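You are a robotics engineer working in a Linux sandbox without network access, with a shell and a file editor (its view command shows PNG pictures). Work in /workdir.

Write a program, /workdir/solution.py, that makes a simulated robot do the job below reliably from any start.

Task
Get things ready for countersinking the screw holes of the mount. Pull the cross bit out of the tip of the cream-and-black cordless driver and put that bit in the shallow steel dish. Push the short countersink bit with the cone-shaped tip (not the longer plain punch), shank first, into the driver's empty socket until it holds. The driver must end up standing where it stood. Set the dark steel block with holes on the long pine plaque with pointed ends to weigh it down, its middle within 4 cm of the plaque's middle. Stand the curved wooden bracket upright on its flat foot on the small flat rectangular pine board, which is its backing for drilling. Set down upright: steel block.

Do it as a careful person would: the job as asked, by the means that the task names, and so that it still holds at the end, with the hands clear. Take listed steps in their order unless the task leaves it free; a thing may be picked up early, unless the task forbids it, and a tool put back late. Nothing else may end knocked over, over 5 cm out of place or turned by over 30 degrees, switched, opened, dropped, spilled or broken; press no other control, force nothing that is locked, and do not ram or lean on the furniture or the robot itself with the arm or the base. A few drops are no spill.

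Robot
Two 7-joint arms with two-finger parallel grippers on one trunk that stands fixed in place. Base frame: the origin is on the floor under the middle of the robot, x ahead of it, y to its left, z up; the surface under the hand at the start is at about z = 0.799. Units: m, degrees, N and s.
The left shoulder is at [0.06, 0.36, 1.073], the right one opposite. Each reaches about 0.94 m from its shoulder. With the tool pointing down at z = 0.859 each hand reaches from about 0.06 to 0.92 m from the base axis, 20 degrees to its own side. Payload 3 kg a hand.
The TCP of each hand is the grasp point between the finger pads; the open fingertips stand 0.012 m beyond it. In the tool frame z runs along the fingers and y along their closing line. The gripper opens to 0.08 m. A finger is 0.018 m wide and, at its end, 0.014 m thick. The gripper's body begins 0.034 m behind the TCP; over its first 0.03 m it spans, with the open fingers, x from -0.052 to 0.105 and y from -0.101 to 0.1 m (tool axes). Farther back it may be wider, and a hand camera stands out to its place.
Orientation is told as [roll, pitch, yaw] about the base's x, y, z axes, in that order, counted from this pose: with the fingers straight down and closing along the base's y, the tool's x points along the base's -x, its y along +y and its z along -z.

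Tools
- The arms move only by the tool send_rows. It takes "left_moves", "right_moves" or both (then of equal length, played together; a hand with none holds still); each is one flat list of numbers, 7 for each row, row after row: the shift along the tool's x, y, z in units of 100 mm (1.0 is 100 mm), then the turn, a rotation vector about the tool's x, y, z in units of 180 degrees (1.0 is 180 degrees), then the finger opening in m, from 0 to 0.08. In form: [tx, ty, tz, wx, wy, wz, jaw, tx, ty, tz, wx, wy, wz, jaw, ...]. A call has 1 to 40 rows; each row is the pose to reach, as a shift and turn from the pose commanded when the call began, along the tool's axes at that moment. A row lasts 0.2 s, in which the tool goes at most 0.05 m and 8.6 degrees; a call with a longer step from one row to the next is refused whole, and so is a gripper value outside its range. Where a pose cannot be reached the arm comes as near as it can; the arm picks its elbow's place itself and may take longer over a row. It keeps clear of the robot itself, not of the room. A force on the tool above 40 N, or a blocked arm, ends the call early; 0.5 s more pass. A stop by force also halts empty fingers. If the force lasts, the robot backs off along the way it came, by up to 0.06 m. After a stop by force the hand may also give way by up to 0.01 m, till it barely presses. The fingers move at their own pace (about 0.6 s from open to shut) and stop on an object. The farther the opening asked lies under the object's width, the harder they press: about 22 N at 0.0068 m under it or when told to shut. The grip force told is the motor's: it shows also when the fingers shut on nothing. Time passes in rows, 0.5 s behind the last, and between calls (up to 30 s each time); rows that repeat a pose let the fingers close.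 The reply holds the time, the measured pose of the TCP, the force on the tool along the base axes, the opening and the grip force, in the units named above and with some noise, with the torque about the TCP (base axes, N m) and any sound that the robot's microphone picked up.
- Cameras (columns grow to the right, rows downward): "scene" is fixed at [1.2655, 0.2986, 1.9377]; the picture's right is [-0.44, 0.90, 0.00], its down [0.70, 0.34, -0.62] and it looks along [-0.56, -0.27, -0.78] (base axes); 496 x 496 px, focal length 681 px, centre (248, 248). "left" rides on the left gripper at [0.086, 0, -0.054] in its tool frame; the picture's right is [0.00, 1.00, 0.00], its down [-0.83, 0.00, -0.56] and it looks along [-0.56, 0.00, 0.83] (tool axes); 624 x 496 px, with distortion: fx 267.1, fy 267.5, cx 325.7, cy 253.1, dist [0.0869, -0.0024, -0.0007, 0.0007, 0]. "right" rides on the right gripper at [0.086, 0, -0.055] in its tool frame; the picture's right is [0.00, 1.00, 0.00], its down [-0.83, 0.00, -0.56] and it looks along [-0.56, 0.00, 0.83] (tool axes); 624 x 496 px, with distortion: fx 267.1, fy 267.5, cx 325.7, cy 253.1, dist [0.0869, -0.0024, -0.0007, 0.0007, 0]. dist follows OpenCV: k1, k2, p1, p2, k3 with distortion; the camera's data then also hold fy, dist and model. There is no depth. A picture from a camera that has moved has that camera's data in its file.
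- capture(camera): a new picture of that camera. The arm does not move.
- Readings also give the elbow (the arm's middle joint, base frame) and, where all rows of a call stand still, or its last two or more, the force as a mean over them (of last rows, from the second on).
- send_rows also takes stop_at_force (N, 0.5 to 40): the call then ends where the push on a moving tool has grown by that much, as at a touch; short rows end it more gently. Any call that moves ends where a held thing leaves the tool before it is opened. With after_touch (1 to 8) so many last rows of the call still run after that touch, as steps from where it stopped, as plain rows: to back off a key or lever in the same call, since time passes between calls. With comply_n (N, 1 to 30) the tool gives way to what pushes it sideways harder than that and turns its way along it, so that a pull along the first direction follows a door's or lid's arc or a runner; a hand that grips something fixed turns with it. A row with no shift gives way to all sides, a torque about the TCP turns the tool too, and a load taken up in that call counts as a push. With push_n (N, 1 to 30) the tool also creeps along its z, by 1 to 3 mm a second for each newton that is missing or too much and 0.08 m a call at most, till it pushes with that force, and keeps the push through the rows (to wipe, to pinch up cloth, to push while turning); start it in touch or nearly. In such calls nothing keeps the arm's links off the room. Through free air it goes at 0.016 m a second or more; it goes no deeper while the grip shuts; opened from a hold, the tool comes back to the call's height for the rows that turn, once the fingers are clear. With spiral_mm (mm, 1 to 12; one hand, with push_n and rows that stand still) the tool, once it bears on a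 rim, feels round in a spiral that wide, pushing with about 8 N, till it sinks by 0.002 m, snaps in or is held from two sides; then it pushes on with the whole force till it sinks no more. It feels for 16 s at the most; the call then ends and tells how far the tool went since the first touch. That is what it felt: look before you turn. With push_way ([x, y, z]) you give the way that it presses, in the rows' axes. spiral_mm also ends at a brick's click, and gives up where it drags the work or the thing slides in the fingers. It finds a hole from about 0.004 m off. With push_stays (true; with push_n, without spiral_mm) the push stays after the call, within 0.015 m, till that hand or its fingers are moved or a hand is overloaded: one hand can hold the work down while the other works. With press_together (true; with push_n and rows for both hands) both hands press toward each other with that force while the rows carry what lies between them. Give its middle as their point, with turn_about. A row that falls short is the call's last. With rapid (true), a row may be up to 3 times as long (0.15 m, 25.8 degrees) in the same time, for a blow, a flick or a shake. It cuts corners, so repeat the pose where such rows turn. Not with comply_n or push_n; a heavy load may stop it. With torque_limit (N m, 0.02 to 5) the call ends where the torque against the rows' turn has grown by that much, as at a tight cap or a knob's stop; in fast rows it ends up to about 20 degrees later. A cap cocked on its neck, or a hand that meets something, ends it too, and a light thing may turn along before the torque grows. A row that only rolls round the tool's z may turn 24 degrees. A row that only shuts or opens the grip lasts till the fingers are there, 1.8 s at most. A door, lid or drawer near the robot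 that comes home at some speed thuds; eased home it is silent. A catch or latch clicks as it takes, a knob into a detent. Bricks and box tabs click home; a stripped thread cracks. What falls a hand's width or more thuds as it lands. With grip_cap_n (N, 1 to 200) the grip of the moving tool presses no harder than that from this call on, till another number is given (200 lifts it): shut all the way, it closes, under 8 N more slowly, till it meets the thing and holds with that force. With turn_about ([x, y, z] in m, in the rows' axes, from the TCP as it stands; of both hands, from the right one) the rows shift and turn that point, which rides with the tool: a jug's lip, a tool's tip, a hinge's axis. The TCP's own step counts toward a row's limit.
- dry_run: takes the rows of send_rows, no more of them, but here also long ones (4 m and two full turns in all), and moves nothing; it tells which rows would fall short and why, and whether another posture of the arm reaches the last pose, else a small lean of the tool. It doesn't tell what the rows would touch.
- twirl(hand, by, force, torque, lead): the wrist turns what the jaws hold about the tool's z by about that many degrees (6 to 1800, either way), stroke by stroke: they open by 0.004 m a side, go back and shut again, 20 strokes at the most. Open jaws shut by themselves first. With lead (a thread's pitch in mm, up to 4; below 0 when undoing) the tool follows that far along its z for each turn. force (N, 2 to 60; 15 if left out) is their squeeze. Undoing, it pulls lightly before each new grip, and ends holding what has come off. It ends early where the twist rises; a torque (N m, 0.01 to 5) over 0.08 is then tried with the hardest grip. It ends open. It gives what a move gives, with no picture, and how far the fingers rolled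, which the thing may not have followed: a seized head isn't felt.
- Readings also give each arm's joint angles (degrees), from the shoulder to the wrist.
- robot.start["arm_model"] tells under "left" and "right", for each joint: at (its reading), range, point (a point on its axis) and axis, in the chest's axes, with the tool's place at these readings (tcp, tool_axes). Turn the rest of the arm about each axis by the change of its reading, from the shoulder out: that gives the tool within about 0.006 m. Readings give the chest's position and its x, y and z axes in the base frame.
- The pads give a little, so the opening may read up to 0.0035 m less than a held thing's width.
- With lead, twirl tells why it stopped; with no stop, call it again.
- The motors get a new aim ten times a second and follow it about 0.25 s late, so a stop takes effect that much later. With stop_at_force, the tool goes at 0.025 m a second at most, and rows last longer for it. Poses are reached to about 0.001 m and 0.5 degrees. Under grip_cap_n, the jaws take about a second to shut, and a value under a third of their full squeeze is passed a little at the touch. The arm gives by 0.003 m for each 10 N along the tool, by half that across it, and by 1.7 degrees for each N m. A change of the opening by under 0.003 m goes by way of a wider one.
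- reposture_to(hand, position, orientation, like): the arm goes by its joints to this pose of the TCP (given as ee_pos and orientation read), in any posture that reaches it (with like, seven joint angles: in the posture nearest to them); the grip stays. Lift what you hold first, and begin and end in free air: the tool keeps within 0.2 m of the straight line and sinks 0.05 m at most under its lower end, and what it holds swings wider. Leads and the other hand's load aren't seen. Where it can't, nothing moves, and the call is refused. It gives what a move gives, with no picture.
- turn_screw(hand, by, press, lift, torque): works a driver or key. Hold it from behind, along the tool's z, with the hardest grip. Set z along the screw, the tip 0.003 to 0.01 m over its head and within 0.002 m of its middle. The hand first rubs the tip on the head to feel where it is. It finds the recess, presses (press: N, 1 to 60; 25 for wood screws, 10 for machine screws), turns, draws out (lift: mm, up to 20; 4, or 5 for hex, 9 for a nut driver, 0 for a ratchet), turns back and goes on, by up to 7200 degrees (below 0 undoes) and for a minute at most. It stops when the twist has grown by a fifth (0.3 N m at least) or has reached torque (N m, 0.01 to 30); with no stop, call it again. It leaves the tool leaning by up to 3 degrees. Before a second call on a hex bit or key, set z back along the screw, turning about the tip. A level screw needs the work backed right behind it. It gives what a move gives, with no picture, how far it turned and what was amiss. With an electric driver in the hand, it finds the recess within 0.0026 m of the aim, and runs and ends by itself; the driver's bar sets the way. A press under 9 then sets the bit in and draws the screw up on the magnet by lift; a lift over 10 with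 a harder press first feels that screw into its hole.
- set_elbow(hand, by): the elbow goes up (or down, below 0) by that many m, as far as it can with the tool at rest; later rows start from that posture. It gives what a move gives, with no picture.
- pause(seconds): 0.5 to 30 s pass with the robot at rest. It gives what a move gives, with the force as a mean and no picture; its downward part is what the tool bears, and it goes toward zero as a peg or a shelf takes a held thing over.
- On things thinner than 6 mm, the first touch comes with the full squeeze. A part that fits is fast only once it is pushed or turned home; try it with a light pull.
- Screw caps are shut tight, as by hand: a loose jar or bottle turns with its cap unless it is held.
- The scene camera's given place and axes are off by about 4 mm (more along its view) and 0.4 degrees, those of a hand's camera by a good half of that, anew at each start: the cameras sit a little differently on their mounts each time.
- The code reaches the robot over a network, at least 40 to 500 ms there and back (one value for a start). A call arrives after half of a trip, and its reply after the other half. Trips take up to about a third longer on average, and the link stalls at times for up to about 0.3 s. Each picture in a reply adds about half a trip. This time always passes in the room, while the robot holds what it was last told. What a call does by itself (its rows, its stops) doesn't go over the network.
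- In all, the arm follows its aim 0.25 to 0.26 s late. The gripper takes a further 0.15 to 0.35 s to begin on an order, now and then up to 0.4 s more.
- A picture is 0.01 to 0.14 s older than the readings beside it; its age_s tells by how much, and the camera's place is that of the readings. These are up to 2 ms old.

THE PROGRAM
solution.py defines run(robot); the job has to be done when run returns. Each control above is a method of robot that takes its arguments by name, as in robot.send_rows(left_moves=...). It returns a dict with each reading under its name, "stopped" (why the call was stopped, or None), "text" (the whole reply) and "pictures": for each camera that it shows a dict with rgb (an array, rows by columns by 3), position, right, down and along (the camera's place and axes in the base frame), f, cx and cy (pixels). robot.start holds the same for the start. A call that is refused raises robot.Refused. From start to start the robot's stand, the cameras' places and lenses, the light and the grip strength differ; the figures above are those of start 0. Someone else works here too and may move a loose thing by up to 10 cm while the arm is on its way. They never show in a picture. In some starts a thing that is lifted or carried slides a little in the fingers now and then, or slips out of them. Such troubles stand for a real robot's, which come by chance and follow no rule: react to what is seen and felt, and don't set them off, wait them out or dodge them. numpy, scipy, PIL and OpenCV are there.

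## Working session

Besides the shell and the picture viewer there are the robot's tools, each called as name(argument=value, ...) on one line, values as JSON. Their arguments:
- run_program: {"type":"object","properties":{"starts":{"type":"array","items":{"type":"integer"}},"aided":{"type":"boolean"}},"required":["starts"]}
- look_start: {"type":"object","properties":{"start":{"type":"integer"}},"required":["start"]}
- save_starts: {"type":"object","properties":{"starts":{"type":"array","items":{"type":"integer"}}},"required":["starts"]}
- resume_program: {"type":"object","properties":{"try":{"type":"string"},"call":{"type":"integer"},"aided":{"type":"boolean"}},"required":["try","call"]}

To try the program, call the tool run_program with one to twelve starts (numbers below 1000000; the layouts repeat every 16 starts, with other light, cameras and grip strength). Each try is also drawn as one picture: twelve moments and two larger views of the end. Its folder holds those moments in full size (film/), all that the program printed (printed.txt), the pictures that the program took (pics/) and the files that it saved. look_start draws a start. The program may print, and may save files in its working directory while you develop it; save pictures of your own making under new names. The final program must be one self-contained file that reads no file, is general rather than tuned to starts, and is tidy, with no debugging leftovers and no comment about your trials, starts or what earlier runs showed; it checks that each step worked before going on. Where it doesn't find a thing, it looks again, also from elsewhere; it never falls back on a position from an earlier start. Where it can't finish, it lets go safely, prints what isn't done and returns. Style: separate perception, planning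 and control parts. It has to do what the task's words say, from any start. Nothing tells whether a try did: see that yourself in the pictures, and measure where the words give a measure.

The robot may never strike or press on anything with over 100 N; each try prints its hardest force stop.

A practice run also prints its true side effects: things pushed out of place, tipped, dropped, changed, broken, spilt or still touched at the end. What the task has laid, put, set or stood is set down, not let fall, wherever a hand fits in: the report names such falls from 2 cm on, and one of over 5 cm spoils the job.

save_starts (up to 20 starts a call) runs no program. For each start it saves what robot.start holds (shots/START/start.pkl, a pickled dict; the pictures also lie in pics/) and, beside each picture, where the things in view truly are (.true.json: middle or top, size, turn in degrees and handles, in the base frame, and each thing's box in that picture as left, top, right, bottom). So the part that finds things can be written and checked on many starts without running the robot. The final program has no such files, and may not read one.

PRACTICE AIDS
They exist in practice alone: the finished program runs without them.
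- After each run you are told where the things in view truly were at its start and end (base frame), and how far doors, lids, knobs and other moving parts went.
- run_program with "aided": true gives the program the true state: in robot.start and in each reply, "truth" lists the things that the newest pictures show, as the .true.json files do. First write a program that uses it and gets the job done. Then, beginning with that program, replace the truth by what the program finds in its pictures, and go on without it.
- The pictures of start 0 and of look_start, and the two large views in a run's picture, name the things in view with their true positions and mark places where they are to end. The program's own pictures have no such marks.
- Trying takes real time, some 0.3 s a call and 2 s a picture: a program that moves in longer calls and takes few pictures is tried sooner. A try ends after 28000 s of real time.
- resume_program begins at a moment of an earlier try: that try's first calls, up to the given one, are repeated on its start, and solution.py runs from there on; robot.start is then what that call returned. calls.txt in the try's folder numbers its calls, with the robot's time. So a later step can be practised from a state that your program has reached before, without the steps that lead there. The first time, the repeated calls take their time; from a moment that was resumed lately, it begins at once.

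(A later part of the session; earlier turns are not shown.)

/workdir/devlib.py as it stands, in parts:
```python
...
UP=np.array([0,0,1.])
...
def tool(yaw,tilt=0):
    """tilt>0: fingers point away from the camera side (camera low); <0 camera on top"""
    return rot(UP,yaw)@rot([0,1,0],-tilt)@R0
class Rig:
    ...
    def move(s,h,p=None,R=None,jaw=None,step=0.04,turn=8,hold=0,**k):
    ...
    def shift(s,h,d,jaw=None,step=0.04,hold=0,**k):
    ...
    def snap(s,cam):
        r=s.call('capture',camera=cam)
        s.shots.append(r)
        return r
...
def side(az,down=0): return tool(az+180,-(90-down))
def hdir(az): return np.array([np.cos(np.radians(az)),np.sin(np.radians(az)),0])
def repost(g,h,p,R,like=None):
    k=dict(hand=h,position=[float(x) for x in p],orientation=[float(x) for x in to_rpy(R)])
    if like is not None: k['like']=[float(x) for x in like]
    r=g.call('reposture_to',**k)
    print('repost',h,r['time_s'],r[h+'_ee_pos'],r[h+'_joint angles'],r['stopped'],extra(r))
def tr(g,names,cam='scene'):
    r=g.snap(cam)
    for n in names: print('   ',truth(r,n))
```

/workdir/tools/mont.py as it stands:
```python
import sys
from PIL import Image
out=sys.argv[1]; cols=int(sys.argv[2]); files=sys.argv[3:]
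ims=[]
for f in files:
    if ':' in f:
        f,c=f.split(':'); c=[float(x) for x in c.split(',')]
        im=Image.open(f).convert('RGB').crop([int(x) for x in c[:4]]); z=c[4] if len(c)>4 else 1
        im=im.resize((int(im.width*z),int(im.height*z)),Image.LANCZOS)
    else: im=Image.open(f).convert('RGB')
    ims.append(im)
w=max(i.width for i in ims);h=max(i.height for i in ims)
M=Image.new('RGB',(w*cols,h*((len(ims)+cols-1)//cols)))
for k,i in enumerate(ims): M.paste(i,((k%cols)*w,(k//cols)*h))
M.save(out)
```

```bash
cd /workdir; cut -c1-260 runs/003_start0/printed.txt | sed 's/"right joints allow[^"]*"//; s/"left joints allow[^"]*"//' | head -36; ls runs/003_start0/pics/*.png; P=runs/003_start0/pics; python3 tools/mont.py view/a.png 2 $(ls $P/*left.png | sed -n '3p;5p;6p') $(ls $P/*right.png | tail -1)
```

```text
right t 2.3 at [ 0.6659 -0.1885  1.1141] err [-0.9  0.7 -0. ] 0.28 F [-0.5, -0.6, 0.5] open 0.0301 0.1 q [16.9, 0.0, 3.8, 127.0, 64.6, 7.7, -70.6] stop None []
solution.py:10: UserWarning: Gimbal lock detected. Setting third angle to zero since it is not possible to uniquely determine all angles.
  repost(g,'left',Hp-hdir(-60)*0.12+UP*0.1,H,[-1,68,54,79,127,27,-4])
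repost left 6.3 [0.6402, -0.0657, 1.025] [-28.1, 51.0, 69.1, 108.7, 133.9, 27.9, -8.1] None []
left t 7.4 at [ 0.6599 -0.1006  0.9856] err [-0.1  0.1  0.6] 0.22 F [-0.6, 0.3, 0.2] open 0.0798 0.0 q [-18.7, 56.9, 63.0, 100.1, 132.9, 28.5, -9.2] stop None []
right t 9.1 at [ 0.7004 -0.1693  1.032 ] err [0.4 0.7 0. ] 0.28 F [-0.1, 0.2, 0.3] open 0.0301 0.0 q [15.8, 14.1, 7.0, 116.5, 90.3, 4.7, -96.2] stop None []
right t 10.2 at [ 0.7007 -0.1704  1.0325] err [ 0.7 -0.4  0.5] 0.29 F [0.2, 0.4, 0.2] open 0.0301 0.0 q [15.7, 14.1, 6.9, 116.5, 90.2, 4.8, -96.2] stop None []
right t 13.0 at [0.7006, -0.1702, 1.0325] [-0.3, -49.9, 30.2] F [0.0, 0.6, -0.6] M [0.04, 0.0, -0.01] open 0.0067 21.6 otherF [-0.5, 0.2, 0.6] stop None []
    {'name': 'cordless driver', 'centre': [0.7, -0.17, 0.895], 'size': [0.041, 0.041, 0.185], 'yaw': -90.0, 'tilt': 0, 'foot_top_z': [0.802, 0.987]}
    {'name': 'cross bit', 'centre': [0.7, -0.17, 1.021], 'size': [0.006, 0.007, 0.05], 'yaw': -90.0, 'tilt': 0, 'foot_top_z': [0.996, 1.046]}
    {'name': 'driver socket', 'centre': [0.7, -0.17, 1.0], 'moves': 'turns', 'axis': [0.0, 0.0, 1.0], 'pivot': [0.7, -0.17, 0.988], 'now': -0.0, 'shut_open': [0.0, 360.0]}
right t 15.2 at [0.7009, -0.1701, 1.0356] [-0.3, -49.9, 30.2] F [-0.1, -0.9, -3.1] M [0.02, -0.02, 0.0] open 0.0067 21.6 otherF [-0.4, -0.5, 0.7] stop None []
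    {'name': 'cordless driver', 'centre': [0.7, -0.17, 0.898], 'size': [0.041, 0.041, 0.185], 'yaw': -90.0, 'tilt': 0, 'foot_top_z': [0.805, 0.99]}
    {'name': 'cross bit', 'centre': [0.7, -0.17, 1.024], 'size': [0.006, 0.007, 0.05], 'yaw': -90.0, 'tilt': 0, 'foot_top_z': [0.999, 1.049]}
    {'name': 'driver socket', 'centre': [0.7, -0.17, 1.003], 'moves': 'turns', 'axis': [0.0, 0.0, 1.0], 'pivot': [0.7, -0.17, 0.991], 'now': -0.0, 'shut_open': [0.0, 360.0]}
right t 17.1 at [0.7005, -0.1704, 1.0325] [-0.3, -49.9, 30.2] F [1.4, -0.5, -1.1] M [0.03, 0.01, -0.02] open 0.0067 21.9 otherF [-0.2, -0.2, 1.0] stop None []
right t 19.2 at [0.7005, -0.1704, 1.0325] [-0.3, -49.9, 30.2] F [0.9, -0.8, -0.3] M [0.0, -0.02, -0.03] open 0.0305 0.1 otherF [0.1, 0.0, 0.7] stop None []
    {'name': 'cordless driver', 'centre': [0.701, -0.171, 0.894], 'size': [0.041, 0.041, 0.185], 'yaw': -90.0, 'tilt': 0, 'foot_top_z': [0.802, 0.987]}
    {'name': 'cross bit', 'centre': [0.701, -0.171, 1.021], 'size': [0.006, 0.007, 0.05], 'yaw': -90.0, 'tilt': 0, 'foot_top_z': [0.996, 1.046]}
    {'name': 'driver socket', 'centre': [0.701, -0.171, 1.0], 'moves': 'turns', 'axis': [0.0, 0.0, 1.0], 'pivot': [0.701, -0.171, 0.988], 'now': 0.0, 'shut_open': [0.0, 360.0]}
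left t 20.7 at [ 0.6715 -0.1177  0.9241] err [ 1.5  0.3 -0.9] 0.22 F [-0.1, 0.4, -1.1] open 0.0798 0.1 q [-13.2, 64.5, 58.5, 94.0, 129.2, 30.6, -10.6] stop None []
left t 22.2 at [ 0.6988 -0.1701  0.9263] err [-1.2 -0.1  1.3] 0.2 F [0.6, 0.0, 0.6] open 0.0798 0.1 q [-2.4, 68.8, 56.3, 78.9, 126.8, 26.1, -6.0] stop None []
left t 23.3 at [ 0.7003 -0.1703  0.9255] err [ 0.3 -0.3  0.5] 0.3 F [0.7, -0.1, 0.3] open 0.0798 0.1 q [-2.2, 69.0, 56.3, 78.4, 126.5, 26.0, -5.2] stop None []
left t 26.1 at [0.7005, -0.1702, 0.9255] [81.5, 89.7, -158.5] F [1.1, -0.3, 0.6] M [-0.04, 0.01, 0.0] open 0.0404 21.2 otherF [-0.2, 0.2, -0.6] stop None []
right t 28.4 at [0.7008, -0.1706, 1.0323] [-0.3, -49.9, 30.1] F [0.1, -0.1, -0.2] M [0.02, -0.02, -0.03] open 0.0066 22.0 otherF [0.0, 0.1, -0.1] stop None []
    {'name': 'cordless driver', 'centre': [0.701, -0.171, 0.894], 'size': [0.041, 0.041, 0.185], 'yaw': -90.0, 'tilt': 0, 'foot_top_z': [0.802, 0.987]}
    {'name': 'cross bit', 'centre': [0.701, -0.171, 1.021], 'size': [0.006, 0.007, 0.05], 'yaw': -90.0, 'tilt': 0, 'foot_top_z': [0.996, 1.046]}
    {'name': 'driver socket', 'centre': [0.701, -0.171, 1.0], 'moves': 'turns', 'axis': [0.0, 0.0, 1.0], 'pivot': [0.701, -0.171, 0.988], 'now': -0.0, 'shut_open': [0.0, 360.0]}
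right t 30.1 at [0.7008, -0.1705, 1.0366] [-0.3, -49.9, 30.2] F [-0.4, 0.4, -1.0] M [0.03, 0.02, -0.02] open 0.0066 22.0 otherF [0.8, 0.1, 0.4] stop None [, 'heard: pop']
right t 31.6 at [0.7007, -0.1706, 1.0401] [-0.3, -49.9, 30.2] F [0.8, -0.1, 0.6] M [-0.01, -0.01, 0.02] open 0.0066 22.0 otherF [0.0, 0.9, -0.4] stop None []
right t 33.1 at [0.7007, -0.1708, 1.0441] [-0.3, -49.9, 30.2] F [0.2, -0.3, -0.1] M [0.0, -0.02, -0.02] open 0.0066 21.8 otherF [-0.3, 0.0, 0.4] stop None []
right t 34.6 at [0.7005, -0.1708, 1.0483] [-0.3, -49.9, 30.2] F [-0.2, 0.8, 0.0] M [0.0, 0.02, 0.01] open 0.0066 21.9 otherF [0.8, 0.3, -0.6] stop None []
right t 36.0 at [0.7006, -0.1708, 1.0523] [-0.3, -49.9, 30.2] F [0.5, 0.3, -0.4] M [0.0, -0.04, -0.01] open 0.0066 22.3 otherF [0.7, -0.3, -0.3] stop None []
right t 37.6 at [0.701, -0.171, 1.0563] [-0.3, -49.9, 30.2] F [-0.1, 0.1, -0.2] M [-0.03, -0.01, 0.02] open 0.0066 21.9 otherF [-0.7, 0.9, 0.0] stop None []
right t 39.1 at [0.7006, -0.1709, 1.0603] [-0.3, -49.9, 30.2] F [0.3, -1.2, 0.0] M [0.02, -0.04, 0.0] open 0.0066 22.3 otherF [-1.1, 0.2, 0.8] stop None []
right t 40.6 at [0.7007, -0.1707, 1.0648] [-0.3, -49.9, 30.2] F [-0.3, -0.9, -0.7] M [-0.02, 0.0, 0.01] open 0.0066 22.0 otherF [-0.2, 0.0, -0.8] stop None []
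runs/003_start0/pics/000_left.png
runs/003_start0/pics/000_right.png
runs/003_start0/pics/000_scene.png
runs/003_start0/pics/007_left.png
runs/003_start0/pics/008_right.png
runs/003_start0/pics/011_left.png
runs/003_start0/pics/012_scene.png
runs/003_start0/pics/014_scene.png
runs/003_start0/pics/017_scene.png
runs/003_start0/pics/021_left.png
runs/003_start0/pics/024_left.png
runs/003_start0/pics/026_scene.png
runs/003_start0/pics/037_scene.png
runs/003_start0/pics/038_left.png
runs/003_start0/pics/039_right.png
```

View /workdir/view/a.png

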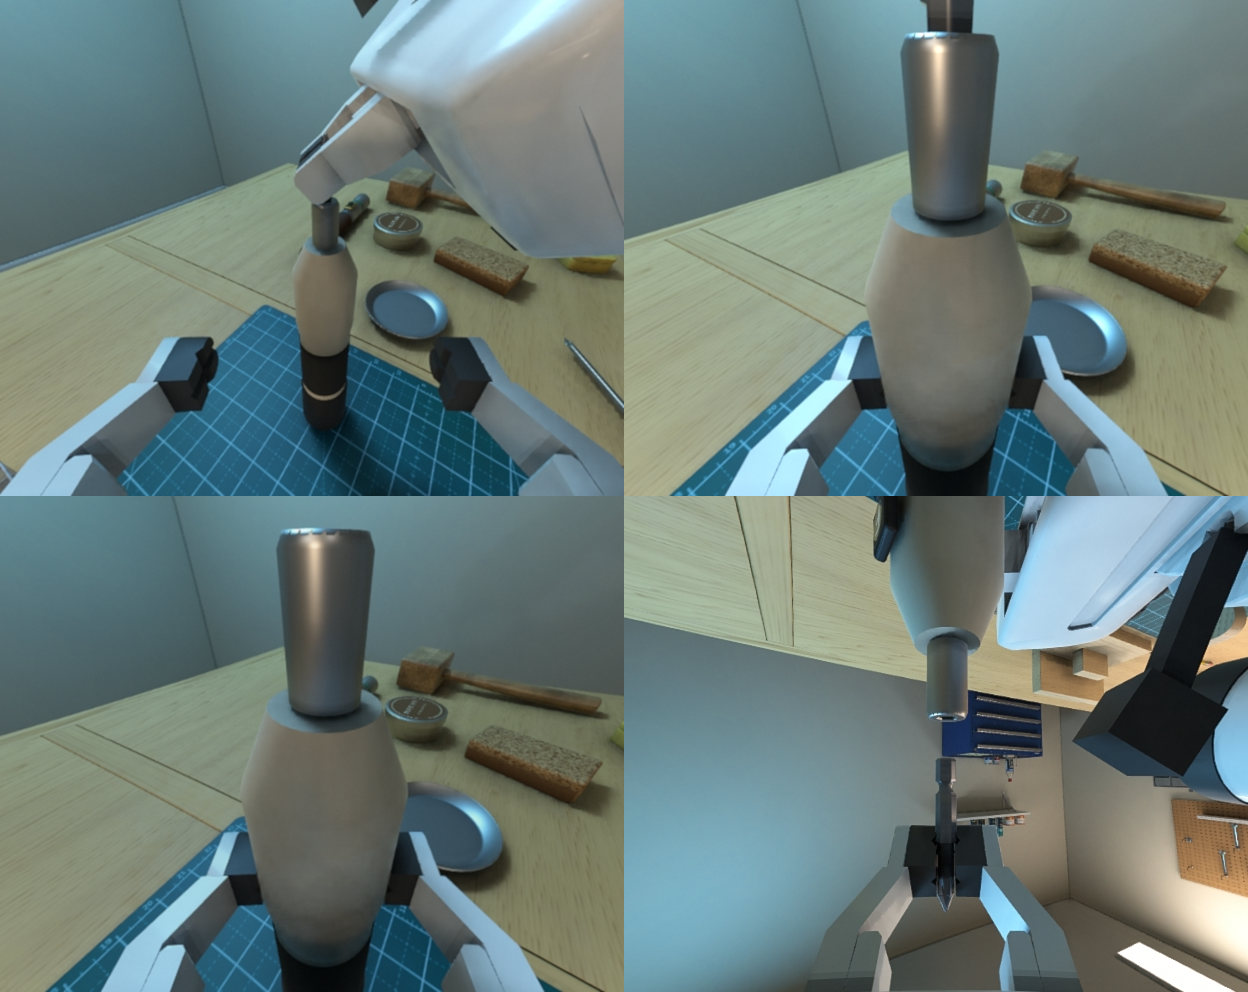

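View /workdir/runs/003_start0/film.png

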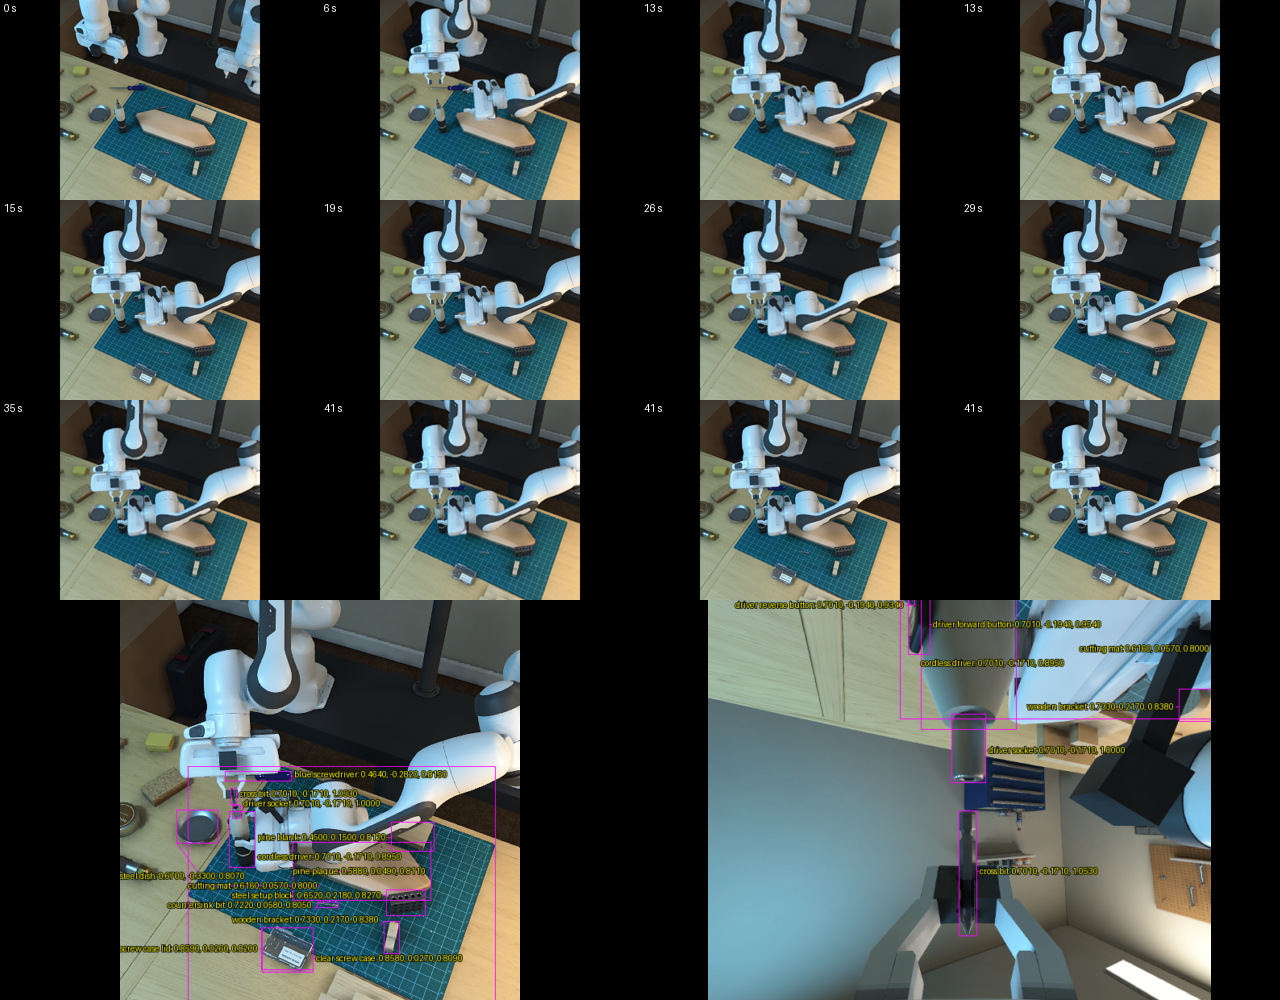

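```bash
cd /workdir; sed -i "s/return \[l for l in r\['text'\].split('\\\\n') if not l.startswith(('left_','right_','time_s','chest'))\]/return [l for l in r['text'].split('\\\\n') if not l.startswith(('left_','right_','time_s','chest','left joints','right joints'))]/" devlib.py; grep -n "joints" devlib.py; cat > solution.py <<'E'
import sys; sys.path.insert(0,'/workdir')
from devlib import *
import warnings; warnings.simplefilter('ignore')
def run(robot):
    g=Rig(robot)
    D=np.array([0.7,-0.17,0])
    R=tool(30,60)
    G=D+UP*1.033
    g.move('right',G-R[:,2]*0.05+UP*0.05,R,jaw=0.03)
    H=side(-60,0); Hp=D+UP*0.92
    repost(g,'left',Hp-hdir(-60)*0.12+UP*0.1,H,[-1,68,54,79,127,27,-4])
    g.move('left',Hp-hdir(-60)*0.06,H)
    g.move('left',Hp,H,hold=2);g.move('left',Hp,H,hold=1)
    g.shift('left',[0,0,0],jaw=0.0,hold=4)
    g.move('right',G,R,hold=2); g.move('right',G,R,hold=1)
    g.shift('right',[0,0,0],jaw=0.0,hold=4)
    g.shift('right',[0,0,0.03],step=0.005)
    g.shift('left',[0,0,0],jaw=0.08,hold=4)
    g.move('left',Hp-hdir(-60)*0.08,H)
    g.move('right',[0.66,-0.30,1.06],R)
    g.move('right',[0.66,-0.33,0.90],tool(30,-30))
    g.snap('right')
    g.move('right',[0.67,-0.33,0.83],tool(30,-30))
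    g.shift('right',[0,0,-0.02],stop_at_force=3)
    g.snap('right')
    g.shift('right',[0,0,0.001])
    g.shift('right',[0,0,0],jaw=0.02,hold=4)
    g.shift('right',[0,0,0.1])
    tr(g,['cross bit','steel dish'],'right')
    # pick countersink
    g.move('left',Hp-hdir(-60)*0.15+UP*0.15,H)
    B=np.array([0.722,0.058,0.805]); a=hdir(101)
    P=tool(101,-20)
    repost(g,'left',B+UP*0.2,P,[46,52,-31,90,74,48,75])
    g.move('left',B+UP*0.05,P,jaw=0.03); tr(g,['countersink bit'],'left')
    g.move('left',B+a*0.001+UP*0.017,P,hold=1); g.move('left',B+a*0.001+UP*0.017,P,hold=1)
    g.shift('left',[0,0,-0.012],stop_at_force=2)
    g.shift('left',[0,0,0.0005],hold=2)
    g.snap('left')
    g.shift('left',[0,0,0],jaw=0.0,hold=4)
    tr(g,['countersink bit'],'left')
    g.shift('left',[0,0,0.15])
    tr(g,['countersink bit'],'left')
    I=tool(-30,70)
    repost(g,'left',D-hdir(-30)*0.1+UP*1.1,I,[60,43,-27,91,-8,-10,28])
    tr(g,['countersink bit'],'left')
    H=side(60,0)
    g.move('right',[0.6,-0.35,1.1],jaw=0.08)
    repost(g,'right',Hp-hdir(60)*0.12+UP*0.1,H,[-43,50,53,115,100,46,16])
    g.move('left',D+UP*1.06,I,hold=1)
    tr(g,['countersink bit'],'right')
    g.move('right',Hp-hdir(60)*0.06,H)
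    g.move('right',Hp,H,hold=2);g.move('right',Hp,H,hold=1)
    g.shift('right',[0,0,0],jaw=0.0,hold=4)
    tr(g,['countersink bit','driver socket'],'left')
    g.snap('right')
E
```

```text
49:    return [l for l in r['text'].split('\n') if not l.startswith(('left_','right_','time_s','chest','left joints','right joints'))]
```

run_program(starts=[0], aided=true)

```text
start 0: the program ran to its end; ended at 71 s after 47 calls; force stops 0; side effects: driver is still touched; picture: runs/004_start0/film.png
truly, at the start (base frame, m): driver socket middle [0.7, -0.17, 1.0], turned to 0.0 degrees (shut 0.0, open 360.0); steel dish top [0.67, -0.33, 0.801], turned -90.0 degrees; countersink bit middle [0.722, 0.058, 0.805], turned 101.0 degrees; steel setup block middle [0.652, 0.218, 0.827], turned -55.0 degrees; pine plaque middle [0.588, 0.049, 0.811], turned -90.0 degrees; wooden bracket middle [0.733, 0.217, 0.838], turned 11.0 degrees; pine blank middle [0.45, 0.15, 0.812], turned -90.0 degrees; cross bit middle [0.7, -0.17, 1.021], turned -90.0 degrees; driver forward button middle [0.7, -0.193, 0.954], slid to -0.0 (shut 0.0, open 0.003); driver reverse button middle [0.7, -0.193, 0.934], slid to -0.0 (shut 0.0, open 0.003); cordless driver middle [0.7, -0.17, 0.894], turned -90.0 degrees; steel dish middle [0.67, -0.33, 0.807], turned -90.0 degrees; blue screwdriver middle [0.464, -0.282, 0.815], turned 26.0 degrees
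truly, at the end (base frame, m): driver socket middle [0.699, -0.169, 1.0], turned to 0.2 degrees (shut 0.0, open 360.0); countersink bit middle [0.713, -0.179, 1.059], turned -179.0 degrees; steel setup block middle [0.652, 0.218, 0.827], turned -55.0 degrees; pine plaque middle [0.588, 0.049, 0.811], turned -90.0 degrees; wooden bracket middle [0.733, 0.217, 0.838], turned 11.0 degrees; pine blank middle [0.45, 0.15, 0.812], turned -90.0 degrees; cordless driver middle [0.7, -0.17, 0.895], turned -90.0 degrees; driver reverse button middle [0.699, -0.193, 0.934], slid to -0.0 (shut 0.0, open 0.003); driver forward button middle [0.699, -0.192, 0.954], slid to -0.0 (shut 0.0, open 0.003); steel dish middle [0.67, -0.33, 0.807], turned -90.0 degrees; centre punch middle [0.508, -0.072, 0.806], turned 42.0 degrees; cutting mat middle [0.616, 0.057, 0.8], turned -90.0 degrees; screw case lid middle [0.859, 0.026, 0.82], turned to -0.0 degrees (shut 0.0, open 115.0); clear screw case middle [0.858, 0.027, 0.809], turned -90.0 degrees; sanding block middle [0.6, -0.48, 0.814], turned -20.0 degrees; paste wax tin lid middle [0.74, -0.51, 0.83], turned -90.0 degrees
truly, parts that move: driver socket turns from 0 (shut) to 360 (open) degrees: 0 at the start, 0 to 0.2 on the way, 0.2 at the end; driver forward button slides from 0 (shut) to 3 (open) mm: -0 at the start, -0 to -0 on the way, -0 at the end; driver reverse button slides from 0 (shut) to 3 (open) mm: -0 at the start, -0 to -0 on the way, -0 at the end; screw case catch turns from 0 (shut) to 80 (open) degrees: -0 at the start, -0 to -0 on the way, -0 at the end; screw case lid turns from 0 (shut) to 115 (open) degrees: -0 at the start, -0 to -0 on the way, -0 at the end
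, 0.4] M [-0.03, 0.02, 0.02] open 0.03 0.0 otherF [0.1, 1.0, 0.3] stop None []
left t 50.6 at [0.7219, 0.0587, 0.8178] [0.1, 20.1, 101.0] F [0.4, 0.5, -1.1] M [0.01, -0.01, -0.03] open 0.0063 22.3 otherF [-0.3, -0.4, 0.4] stop None []
    {'name': 'countersink bit', 'centre': [0.722, 0.058, 0.805], 'size': [0.006, 0.007, 0.048], 'yaw': 11.0, 'tilt': 90, 'foot_top_z': [0.802, 0.809]}
left t 52.3 at [0.7226, 0.0576, 0.9675] [0.2, 20.0, 101.0] F [-0.8, -0.4, -0.5] M [0.0, 0.03, -0.02] open 0.0058 21.6 otherF [1.0, -0.2, 0.3] stop None []
    {'name': 'countersink bit', 'centre': [0.723, 0.056, 0.952], 'size': [0.006, 0.007, 0.048], 'yaw': 13.0, 'tilt': 91, 'foot_top_z': [0.947, 0.957]}
repost left 56.5 [0.6133, -0.1198, 1.0996] [86.1, 32.3, -50.7, 117.4, 1.1, -26.7, 25.4] None []
    {'name': 'countersink bit', 'centre': [0.627, -0.127, 1.098], 'size': [0.006, 0.007, 0.048], 'yaw': -179.0, 'tilt': 2, 'foot_top_z': [1.074, 1.122]}
right t 58.5 at [ 0.6    -0.3506  1.0991] err [ 0.  -0.6 -0.9] 0.22 F [0.2, 0.7, -0.8] open 0.0796 0.0 q [24.6, 16.1, -21.6, 92.6, -7.7, 99.0, -26.9] stop None []
repost right 62.0 [0.6397, -0.2739, 1.0197] [-66.3, 26.1, 61.0, 130.9, 96.2, 59.6, 29.9] None []
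left t 63.6 at [ 0.7006 -0.1713  1.0608] err [ 0.6 -1.3  0.8] 0.33 F [0.1, 0.1, -0.6] open 0.0059 22.0 q [67.8, 47.9, -38.6, 91.8, -2.2, -20.8, 31.0] stop None []
    {'name': 'countersink bit', 'centre': [0.713, -0.179, 1.059], 'size': [0.006, 0.007, 0.048], 'yaw': -179.0, 'tilt': 1, 'foot_top_z': [1.035, 1.083]}
right t 65.1 at [ 0.6701 -0.2229  0.9202] err [ 0.1 -0.9  0.2] 0.22 F [0.6, 0.7, 0.5] open 0.0796 0.1 q [-50.4, 45.2, 51.5, 121.6, 97.0, 51.5, 17.3] stop None []
right t 66.7 at [ 0.7003 -0.1713  0.9202] err [ 0.3 -1.3  0.2] 0.3 F [-0.4, 0.2, 0.0] open 0.0796 0.0 q [-42.7, 49.2, 51.6, 114.7, 100.7, 46.8, 16.3] stop None []
right t 67.8 at [ 0.6995 -0.1691  0.9193] err [-0.5  0.9 -0.7] 0.32 F [-1.5, -0.1, -0.4] open 0.0796 0.0 q [-42.4, 49.3, 51.5, 114.6, 100.2, 46.9, 16.6] stop None []
right t 70.2 at [0.6995, -0.1692, 0.9198] [-77.8, 89.9, 162.5] F [-0.4, -0.8, -0.1] M [0.02, 0.03, -0.04] open 0.0405 21.9 otherF [0.9, -0.4, 0.3] stop None []
    {'name': 'countersink bit', 'centre': [0.713, -0.179, 1.059], 'size': [0.006, 0.007, 0.048], 'yaw': -179.0, 'tilt': 1, 'foot_top_z': [1.035, 1.083]}
    {'name': 'driver socket', 'centre': [0.699, -0.169, 1.0], 'moves': 'turns', 'axis': [-0.01, 0.0, 1.0], 'pivot': [0.699, -0.169, 0.988], 'now': 0.2, 'shut_open': [0.0, 360.0]}
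```

```bash
cd /workdir; R=runs/004_start0; cut -c1-230 $R/printed.txt | sed -n 9,32p; ls $R/pics/*.png | xargs -n1 basename | tr '\n' ' '; P=$R/pics; python3 tools/mont.py view/a.png 2 $(ls $P/*left.png | sed -n '2p;4p;7p') $(ls $P/*right.png | sed -n '3p;4p;5p')
```

```text
right t 17.8 at [0.6996, -0.17, 1.0332] [0.1, -59.8, 30.1] F [0.2, 0.0, 0.7] M [-0.01, 0.01, -0.01] open 0.0064 22.2 otherF [-1.5, -0.1, 0.8] stop None []
right t 19.7 at [0.6988, -0.1688, 1.0633] [0.1, -59.7, 30.1] F [-0.2, -0.4, 0.0] M [-0.02, 0.02, 0.0] open 0.0064 22.3 otherF [0.7, 1.2, -0.8] stop None ['heard: pop']
left t 21.8 at [0.7004, -0.1708, 0.9199] [-0.9, 89.9, 119.0] F [0.3, 0.1, 0.3] M [0.0, -0.02, 0.02] open 0.0799 0.0 otherF [0.0, 0.2, -0.4] stop None []
left t 23.1 at [ 0.6579 -0.1     0.919 ] err [-2.1  0.7 -1. ] 0.3 F [0.2, 0.0, 0.1] open 0.0799 0.1 q [-16.8, 63.5, 59.0, 99.3, 129.7, 32.8, -12.0] stop None []
right t 24.6 at [ 0.6587 -0.3001  1.0596] err [-1.3 -0.1 -0.4] 0.25 F [-0.2, 0.3, -0.2] open 0.0064 21.7 q [13.9, 0.1, -7.8, 129.9, 109.8, 21.9, -123.9] stop None []
right t 27.7 at [ 0.6614 -0.3305  0.9017] err [ 1.4 -0.5  1.7] 0.45 F [-0.4, -0.2, 1.0] open 0.0064 22.1 q [23.4, 38.8, -21.3, 88.5, 0.2, 81.6, -26.6] stop None []
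right t 29.0 at [ 0.6712 -0.3304  0.8306] err [ 1.2 -0.4  0.6] 0.17 F [0.3, 0.2, 0.6] open 0.0064 21.9 q [21.5, 47.0, -19.4, 85.4, 1.6, 76.9, -26.1] stop None []
right t 30.6 at [0.6705, -0.3293, 0.818] [-0.1, 30.0, 29.9] F [0.0, 0.4, -0.2] M [0.01, 0.0, 0.01] open 0.0064 21.8 otherF [-0.8, -0.4, 0.3] stop stopped in row 1 (right hand): the force on the tool changed by as much as was asked
right t 31.8 at [0.6706, -0.3293, 0.818] [-0.1, 30.0, 29.9] F [0.0, -0.1, 0.4] M [-0.01, -0.01, 0.02] open 0.0064 22.0 otherF [-1.0, -0.5, 0.7] stop None []
right t 33.9 at [0.6706, -0.3293, 0.818] [-0.1, 30.0, 29.9] F [0.2, -0.3, 0.4] M [-0.03, -0.01, 0.0] open 0.0204 0.0 otherF [0.0, 0.2, 0.8] stop None []
right t 35.1 at [0.6708, -0.3303, 0.9183] [-0.1, 29.9, 29.9] F [-0.7, 0.5, 0.6] M [-0.05, 0.03, 0.01] open 0.0204 0.1 otherF [-0.8, 0.0, -0.5] stop None []
    {'name': 'cross bit', 'centre': [0.663, -0.343, 0.806], 'size': [0.006, 0.007, 0.05], 'yaw': -155.0, 'tilt': 90, 'foot_top_z': [0.803, 0.809]}
    {'name': 'steel dish', 'centre': [0.67, -0.33, 0.807], 'size': [0.104, 0.101, 0.016], 'yaw': -90.0, 'tilt': 0, 'foot_top_z': [0.799, 0.815]}
left t 37.2 at [ 0.6248 -0.0403  1.0702] err [-0.2 -0.2  0.2] 0.22 F [0.9, 0.2, -0.2] open 0.0799 0.1 q [-36.5, 45.6, 76.1, 114.0, 134.8, 26.4, -4.7] stop None []
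repost left 41.6 [0.7224, 0.0578, 1.0048] [56.4, 39.3, -46.5, 86.9, 51.7, 63.2, 96.3] None []
left t 43.3 at [0.7232 0.0589 0.8542] err [ 1.2  0.9 -0.8] 0.28 F [0.7, -0.2, 0.4] open 0.03 0.0 q [52.2, 50.8, -38.8, 88.7, 62.2, 52.0, 86.9] stop None []
    {'name': 'countersink bit', 'centre': [0.722, 0.058, 0.805], 'size': [0.006, 0.007, 0.048], 'yaw': 101.0, 'tilt': 90, 'foot_top_z': [0.802, 0.808]}
left t 44.6 at [0.7209 0.0586 0.823 ] err [-0.9 -0.4  1. ] 0.36 F [-1.3, 0.0, 0.1] open 0.03 0.1 q [51.2, 53.5, -36.8, 88.1, 63.5, 49.9, 85.8] stop None []
left t 45.7 at [0.7217 0.0585 0.8214] err [-0.1 -0.5 -0.6] 0.14 F [-0.3, 0.1, 0.3] open 0.03 0.2 q [50.7, 53.7, -36.5, 87.7, 63.7, 50.2, 85.6] stop None []
left t 46.9 at [0.7221, 0.0587, 0.8165] [0.1, 20.0, 101.0] F [0.1, 1.4, 0.0] M [0.04, -0.02, 0.02] open 0.03 0.5 otherF [0.2, 0.4, 0.9] stop stopped in row 1 (left hand): the force on the tool changed by as much as was asked; the 
left t 48.2 at [0.7218, 0.0587, 0.8177] [0.1, 20.1, 101.0] F [0.3, -0.6, 0.4] M [-0.03, 0.02, 0.02] open 0.03 0.0 otherF [0.1, 1.0, 0.3] stop None []
left t 50.6 at [0.7219, 0.0587, 0.8178] [0.1, 20.1, 101.0] F [0.4, 0.5, -1.1] M [0.01, -0.01, -0.03] open 0.0063 22.3 otherF [-0.3, -0.4, 0.4] stop None []
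    {'name': 'countersink bit', 'centre': [0.722, 0.058, 0.805], 'size': [0.006, 0.007, 0.048], 'yaw': 11.0, 'tilt': 90, 'foot_top_z': [0.802, 0.809]}
left t 52.3 at [0.7226, 0.0576, 0.9675] [0.2, 20.0, 101.0] F [-0.8, -0.4, -0.5] M [0.0, 0.03, -0.02] open 0.0058 21.6 otherF [1.0, -0.2, 0.3] stop None []
000_left.png 000_right.png 000_scene.png 019_right.png 022_right.png 027_right.png 032_left.png 038_left.png 040_left.png 043_left.png 045_left.png 051_right.png 057_left.png 058_right.png 
```

View /workdir/view/a.png

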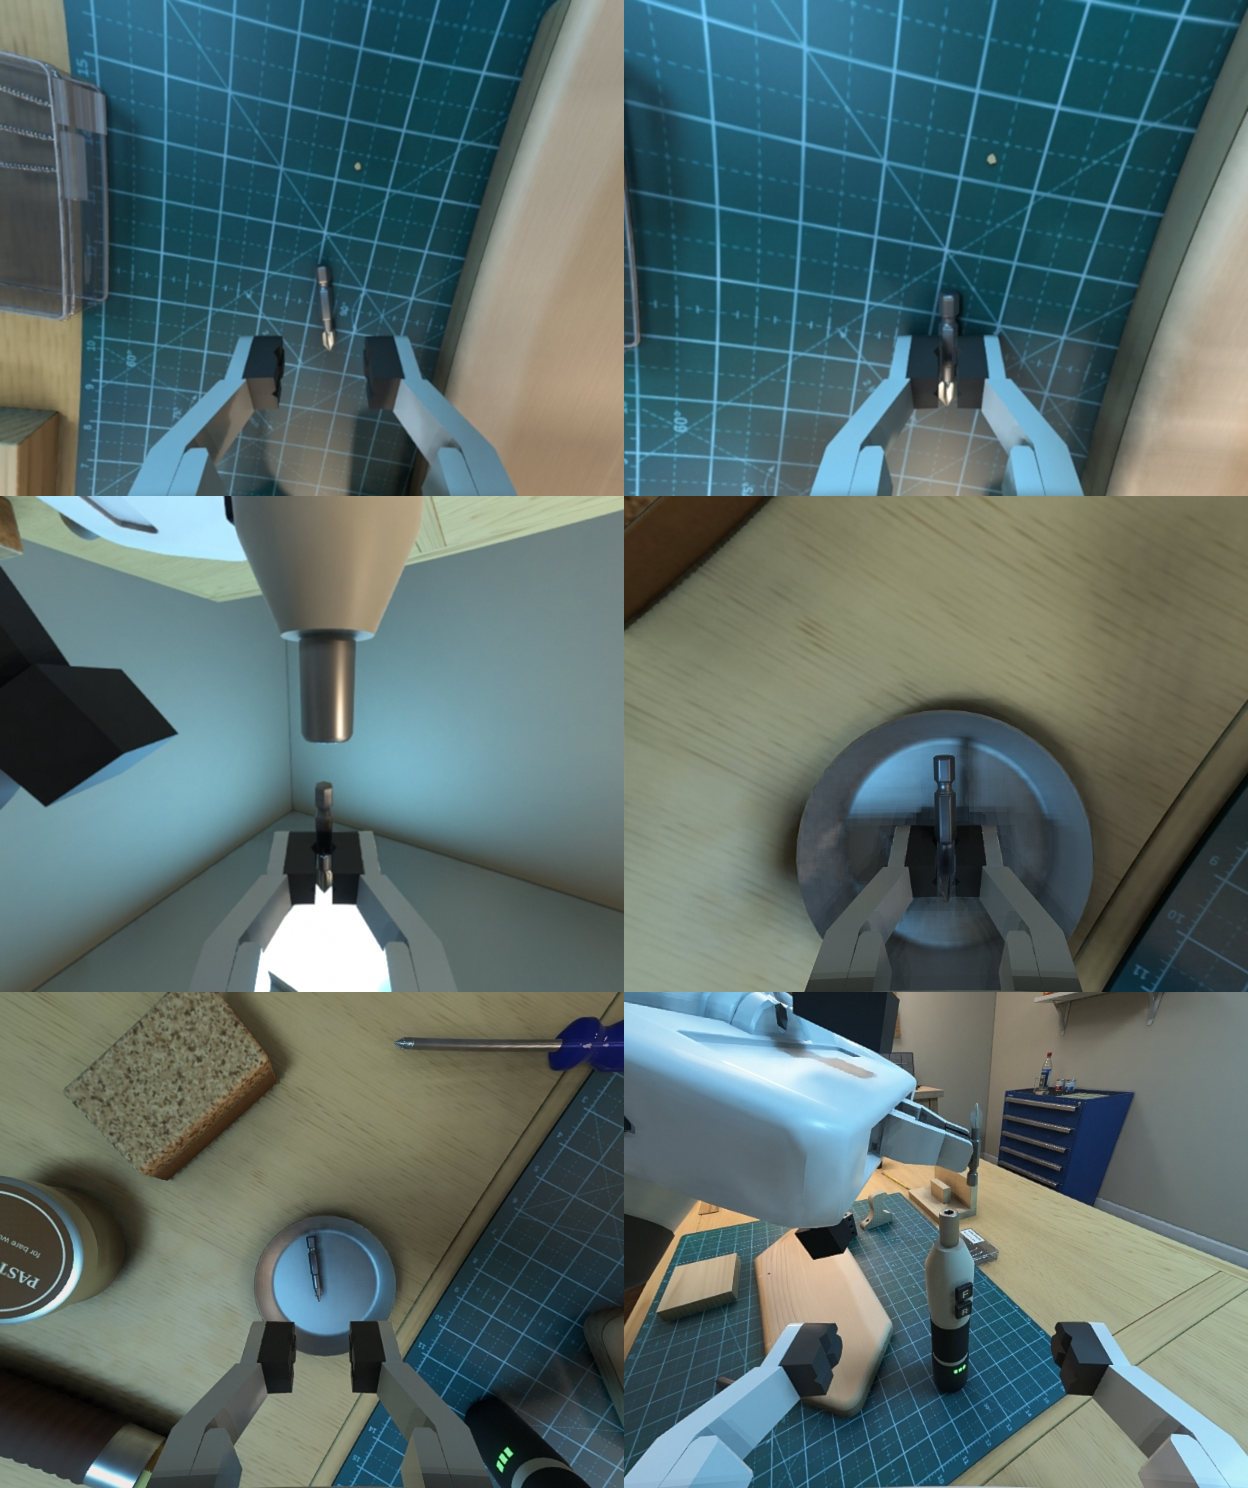

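```bash
cd /workdir; P=runs/004_start0/pics; python3 tools/mont.py view/a.png 3 $P/051_right.png:300,90,390,250,4.5 $P/032_left.png:230,250,420,420,2.2 $P/057_left.png:270,230,380,410,4 $P/058_right.png:220,0,420,200,2 runs/002_start0/pics/005_right.png:150,320,230,410,5 runs/002_start0/pics/005_right.png:415,320,495,410,5
```

```text
(no output)
```

View /workdir/view/a.png

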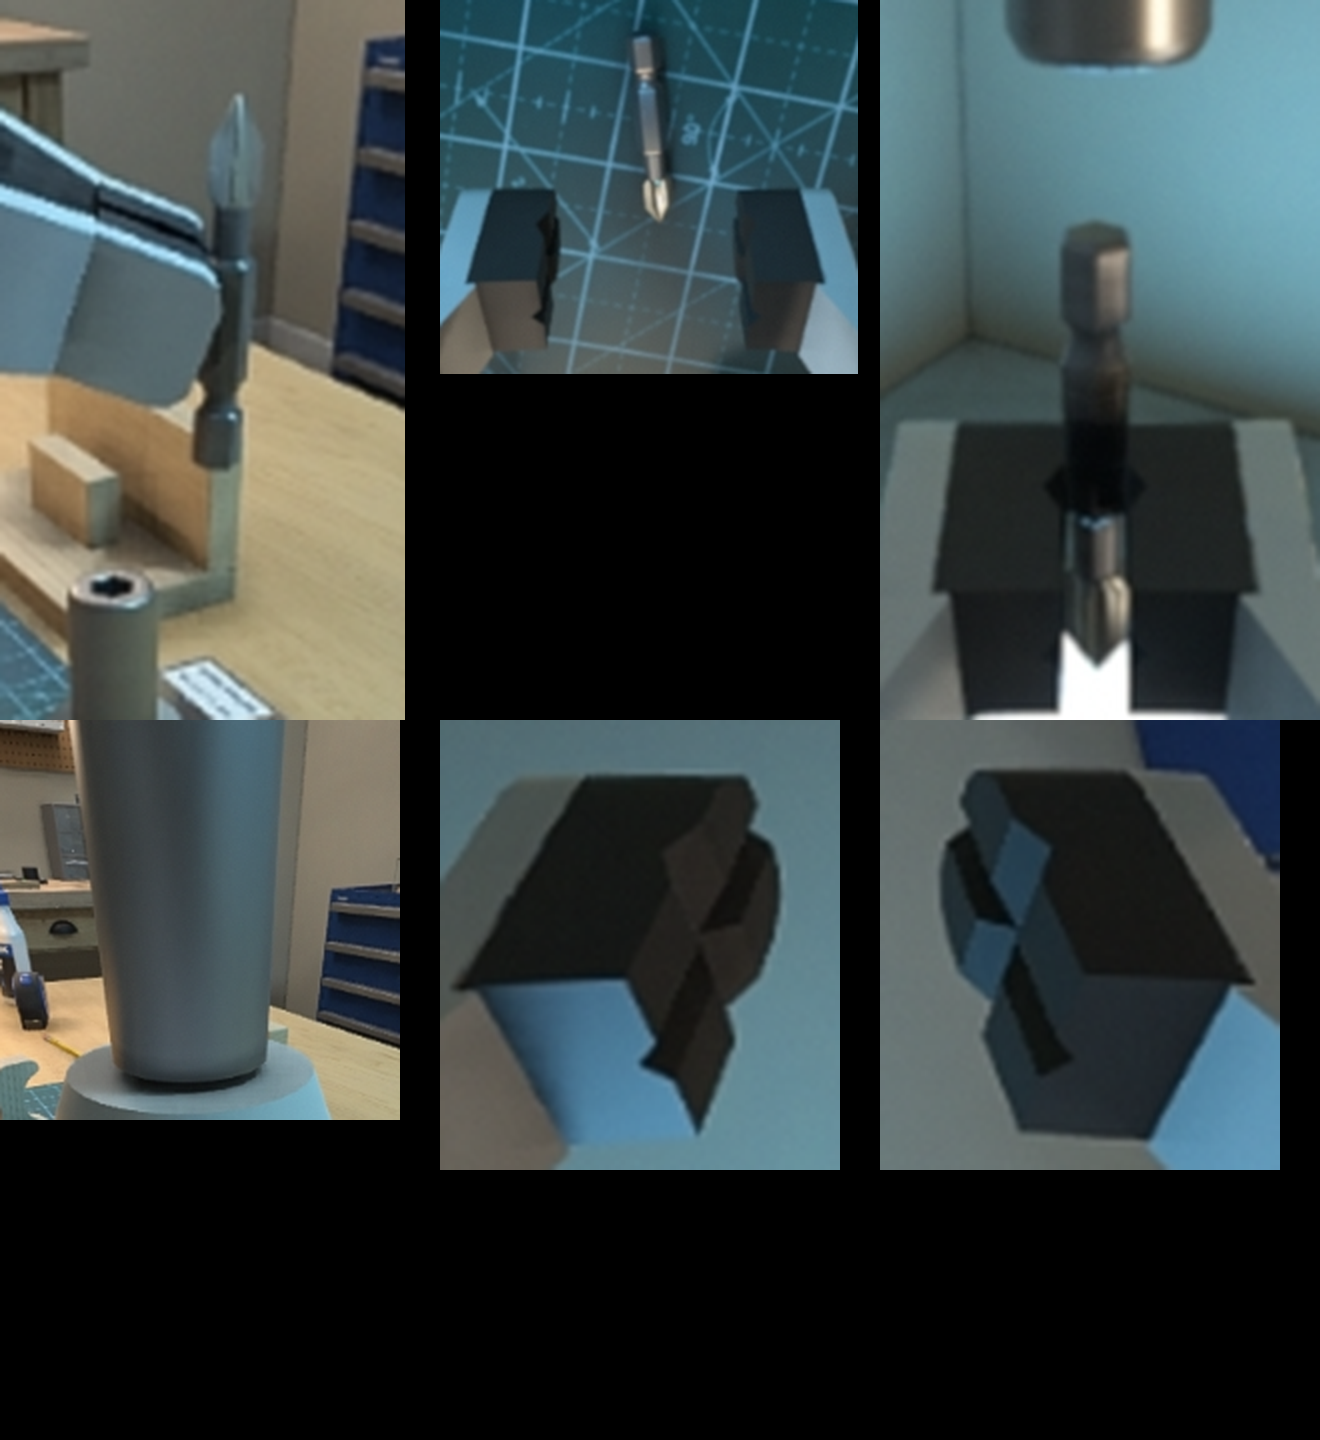

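```bash
cd /workdir; sed -n 20,32p runs/004_start0/calls.txt | tr '\n' ';'; cat > solution.py <<'E'
import sys; sys.path.insert(0,'/workdir')
from devlib import *
import warnings; warnings.simplefilter('ignore')
def run(robot):
    g=Rig(robot)
    D=np.array([0.7,-0.17,0]); Hp=D+UP*0.925
    B=np.array([0.722,0.058,0.805]); a=hdir(106)
    P=tool(-74,0)
    repost(g,'left',B+UP*0.2,P,[10,40,20,80,-15,62,-47])
    g.move('left',B+UP*0.05,P,jaw=0.03); tr(g,['countersink bit'],'left')
    g.move('left',B+a*0.004+UP*0.014,P,hold=1); g.move('left',B+a*0.004+UP*0.014,P,hold=1)
    g.shift('left',[0,0,-0.012],stop_at_force=2,step=0.002)
    g.snap('left')
    g.shift('left',[0,0,0],jaw=0.0,hold=4)
    tr(g,['countersink bit'],'left')
    g.shift('left',[0,0,0.01],step=0.002)
    tr(g,['countersink bit'],'left')
    g.shift('left',[0,0,0.15])
    tr(g,['countersink bit'],'left')
    I=side(-30,0)
    repost(g,'left',D-hdir(-30)*0.12+UP*1.08,I)
    tr(g,['countersink bit'],'left')
    H=side(60,0)
    g.move('right',[0.6,-0.35,1.1],jaw=0.08)
    repost(g,'right',Hp-hdir(60)*0.12+UP*0.1,H,[-43,50,53,115,100,46,16])
    g.move('left',D+UP*1.055-hdir(-30)*0.009,I,hold=1)
    tr(g,['countersink bit'],'right')
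    g.move('right',Hp-hdir(60)*0.06,H)
    g.move('right',Hp,H,hold=2);g.move('right',Hp,H,hold=1)
    g.shift('right',[0,0,0],jaw=0.0,hold=4)
    tr(g,['countersink bit','driver socket'],'left')
    g.snap('right')
E
```

```text
20 33.9 s send_rows;21 35.1 s send_rows;22 35.3 s capture;23 37.2 s send_rows;24 41.6 s reposture_to;25 43.3 s send_rows;26 43.5 s capture;27 44.6 s send_rows;28 45.7 s send_rows;29 46.9 s send_rows;30 48.2 s send_rows;31 48.4 s capture;32 50.6 s send_rows;
```

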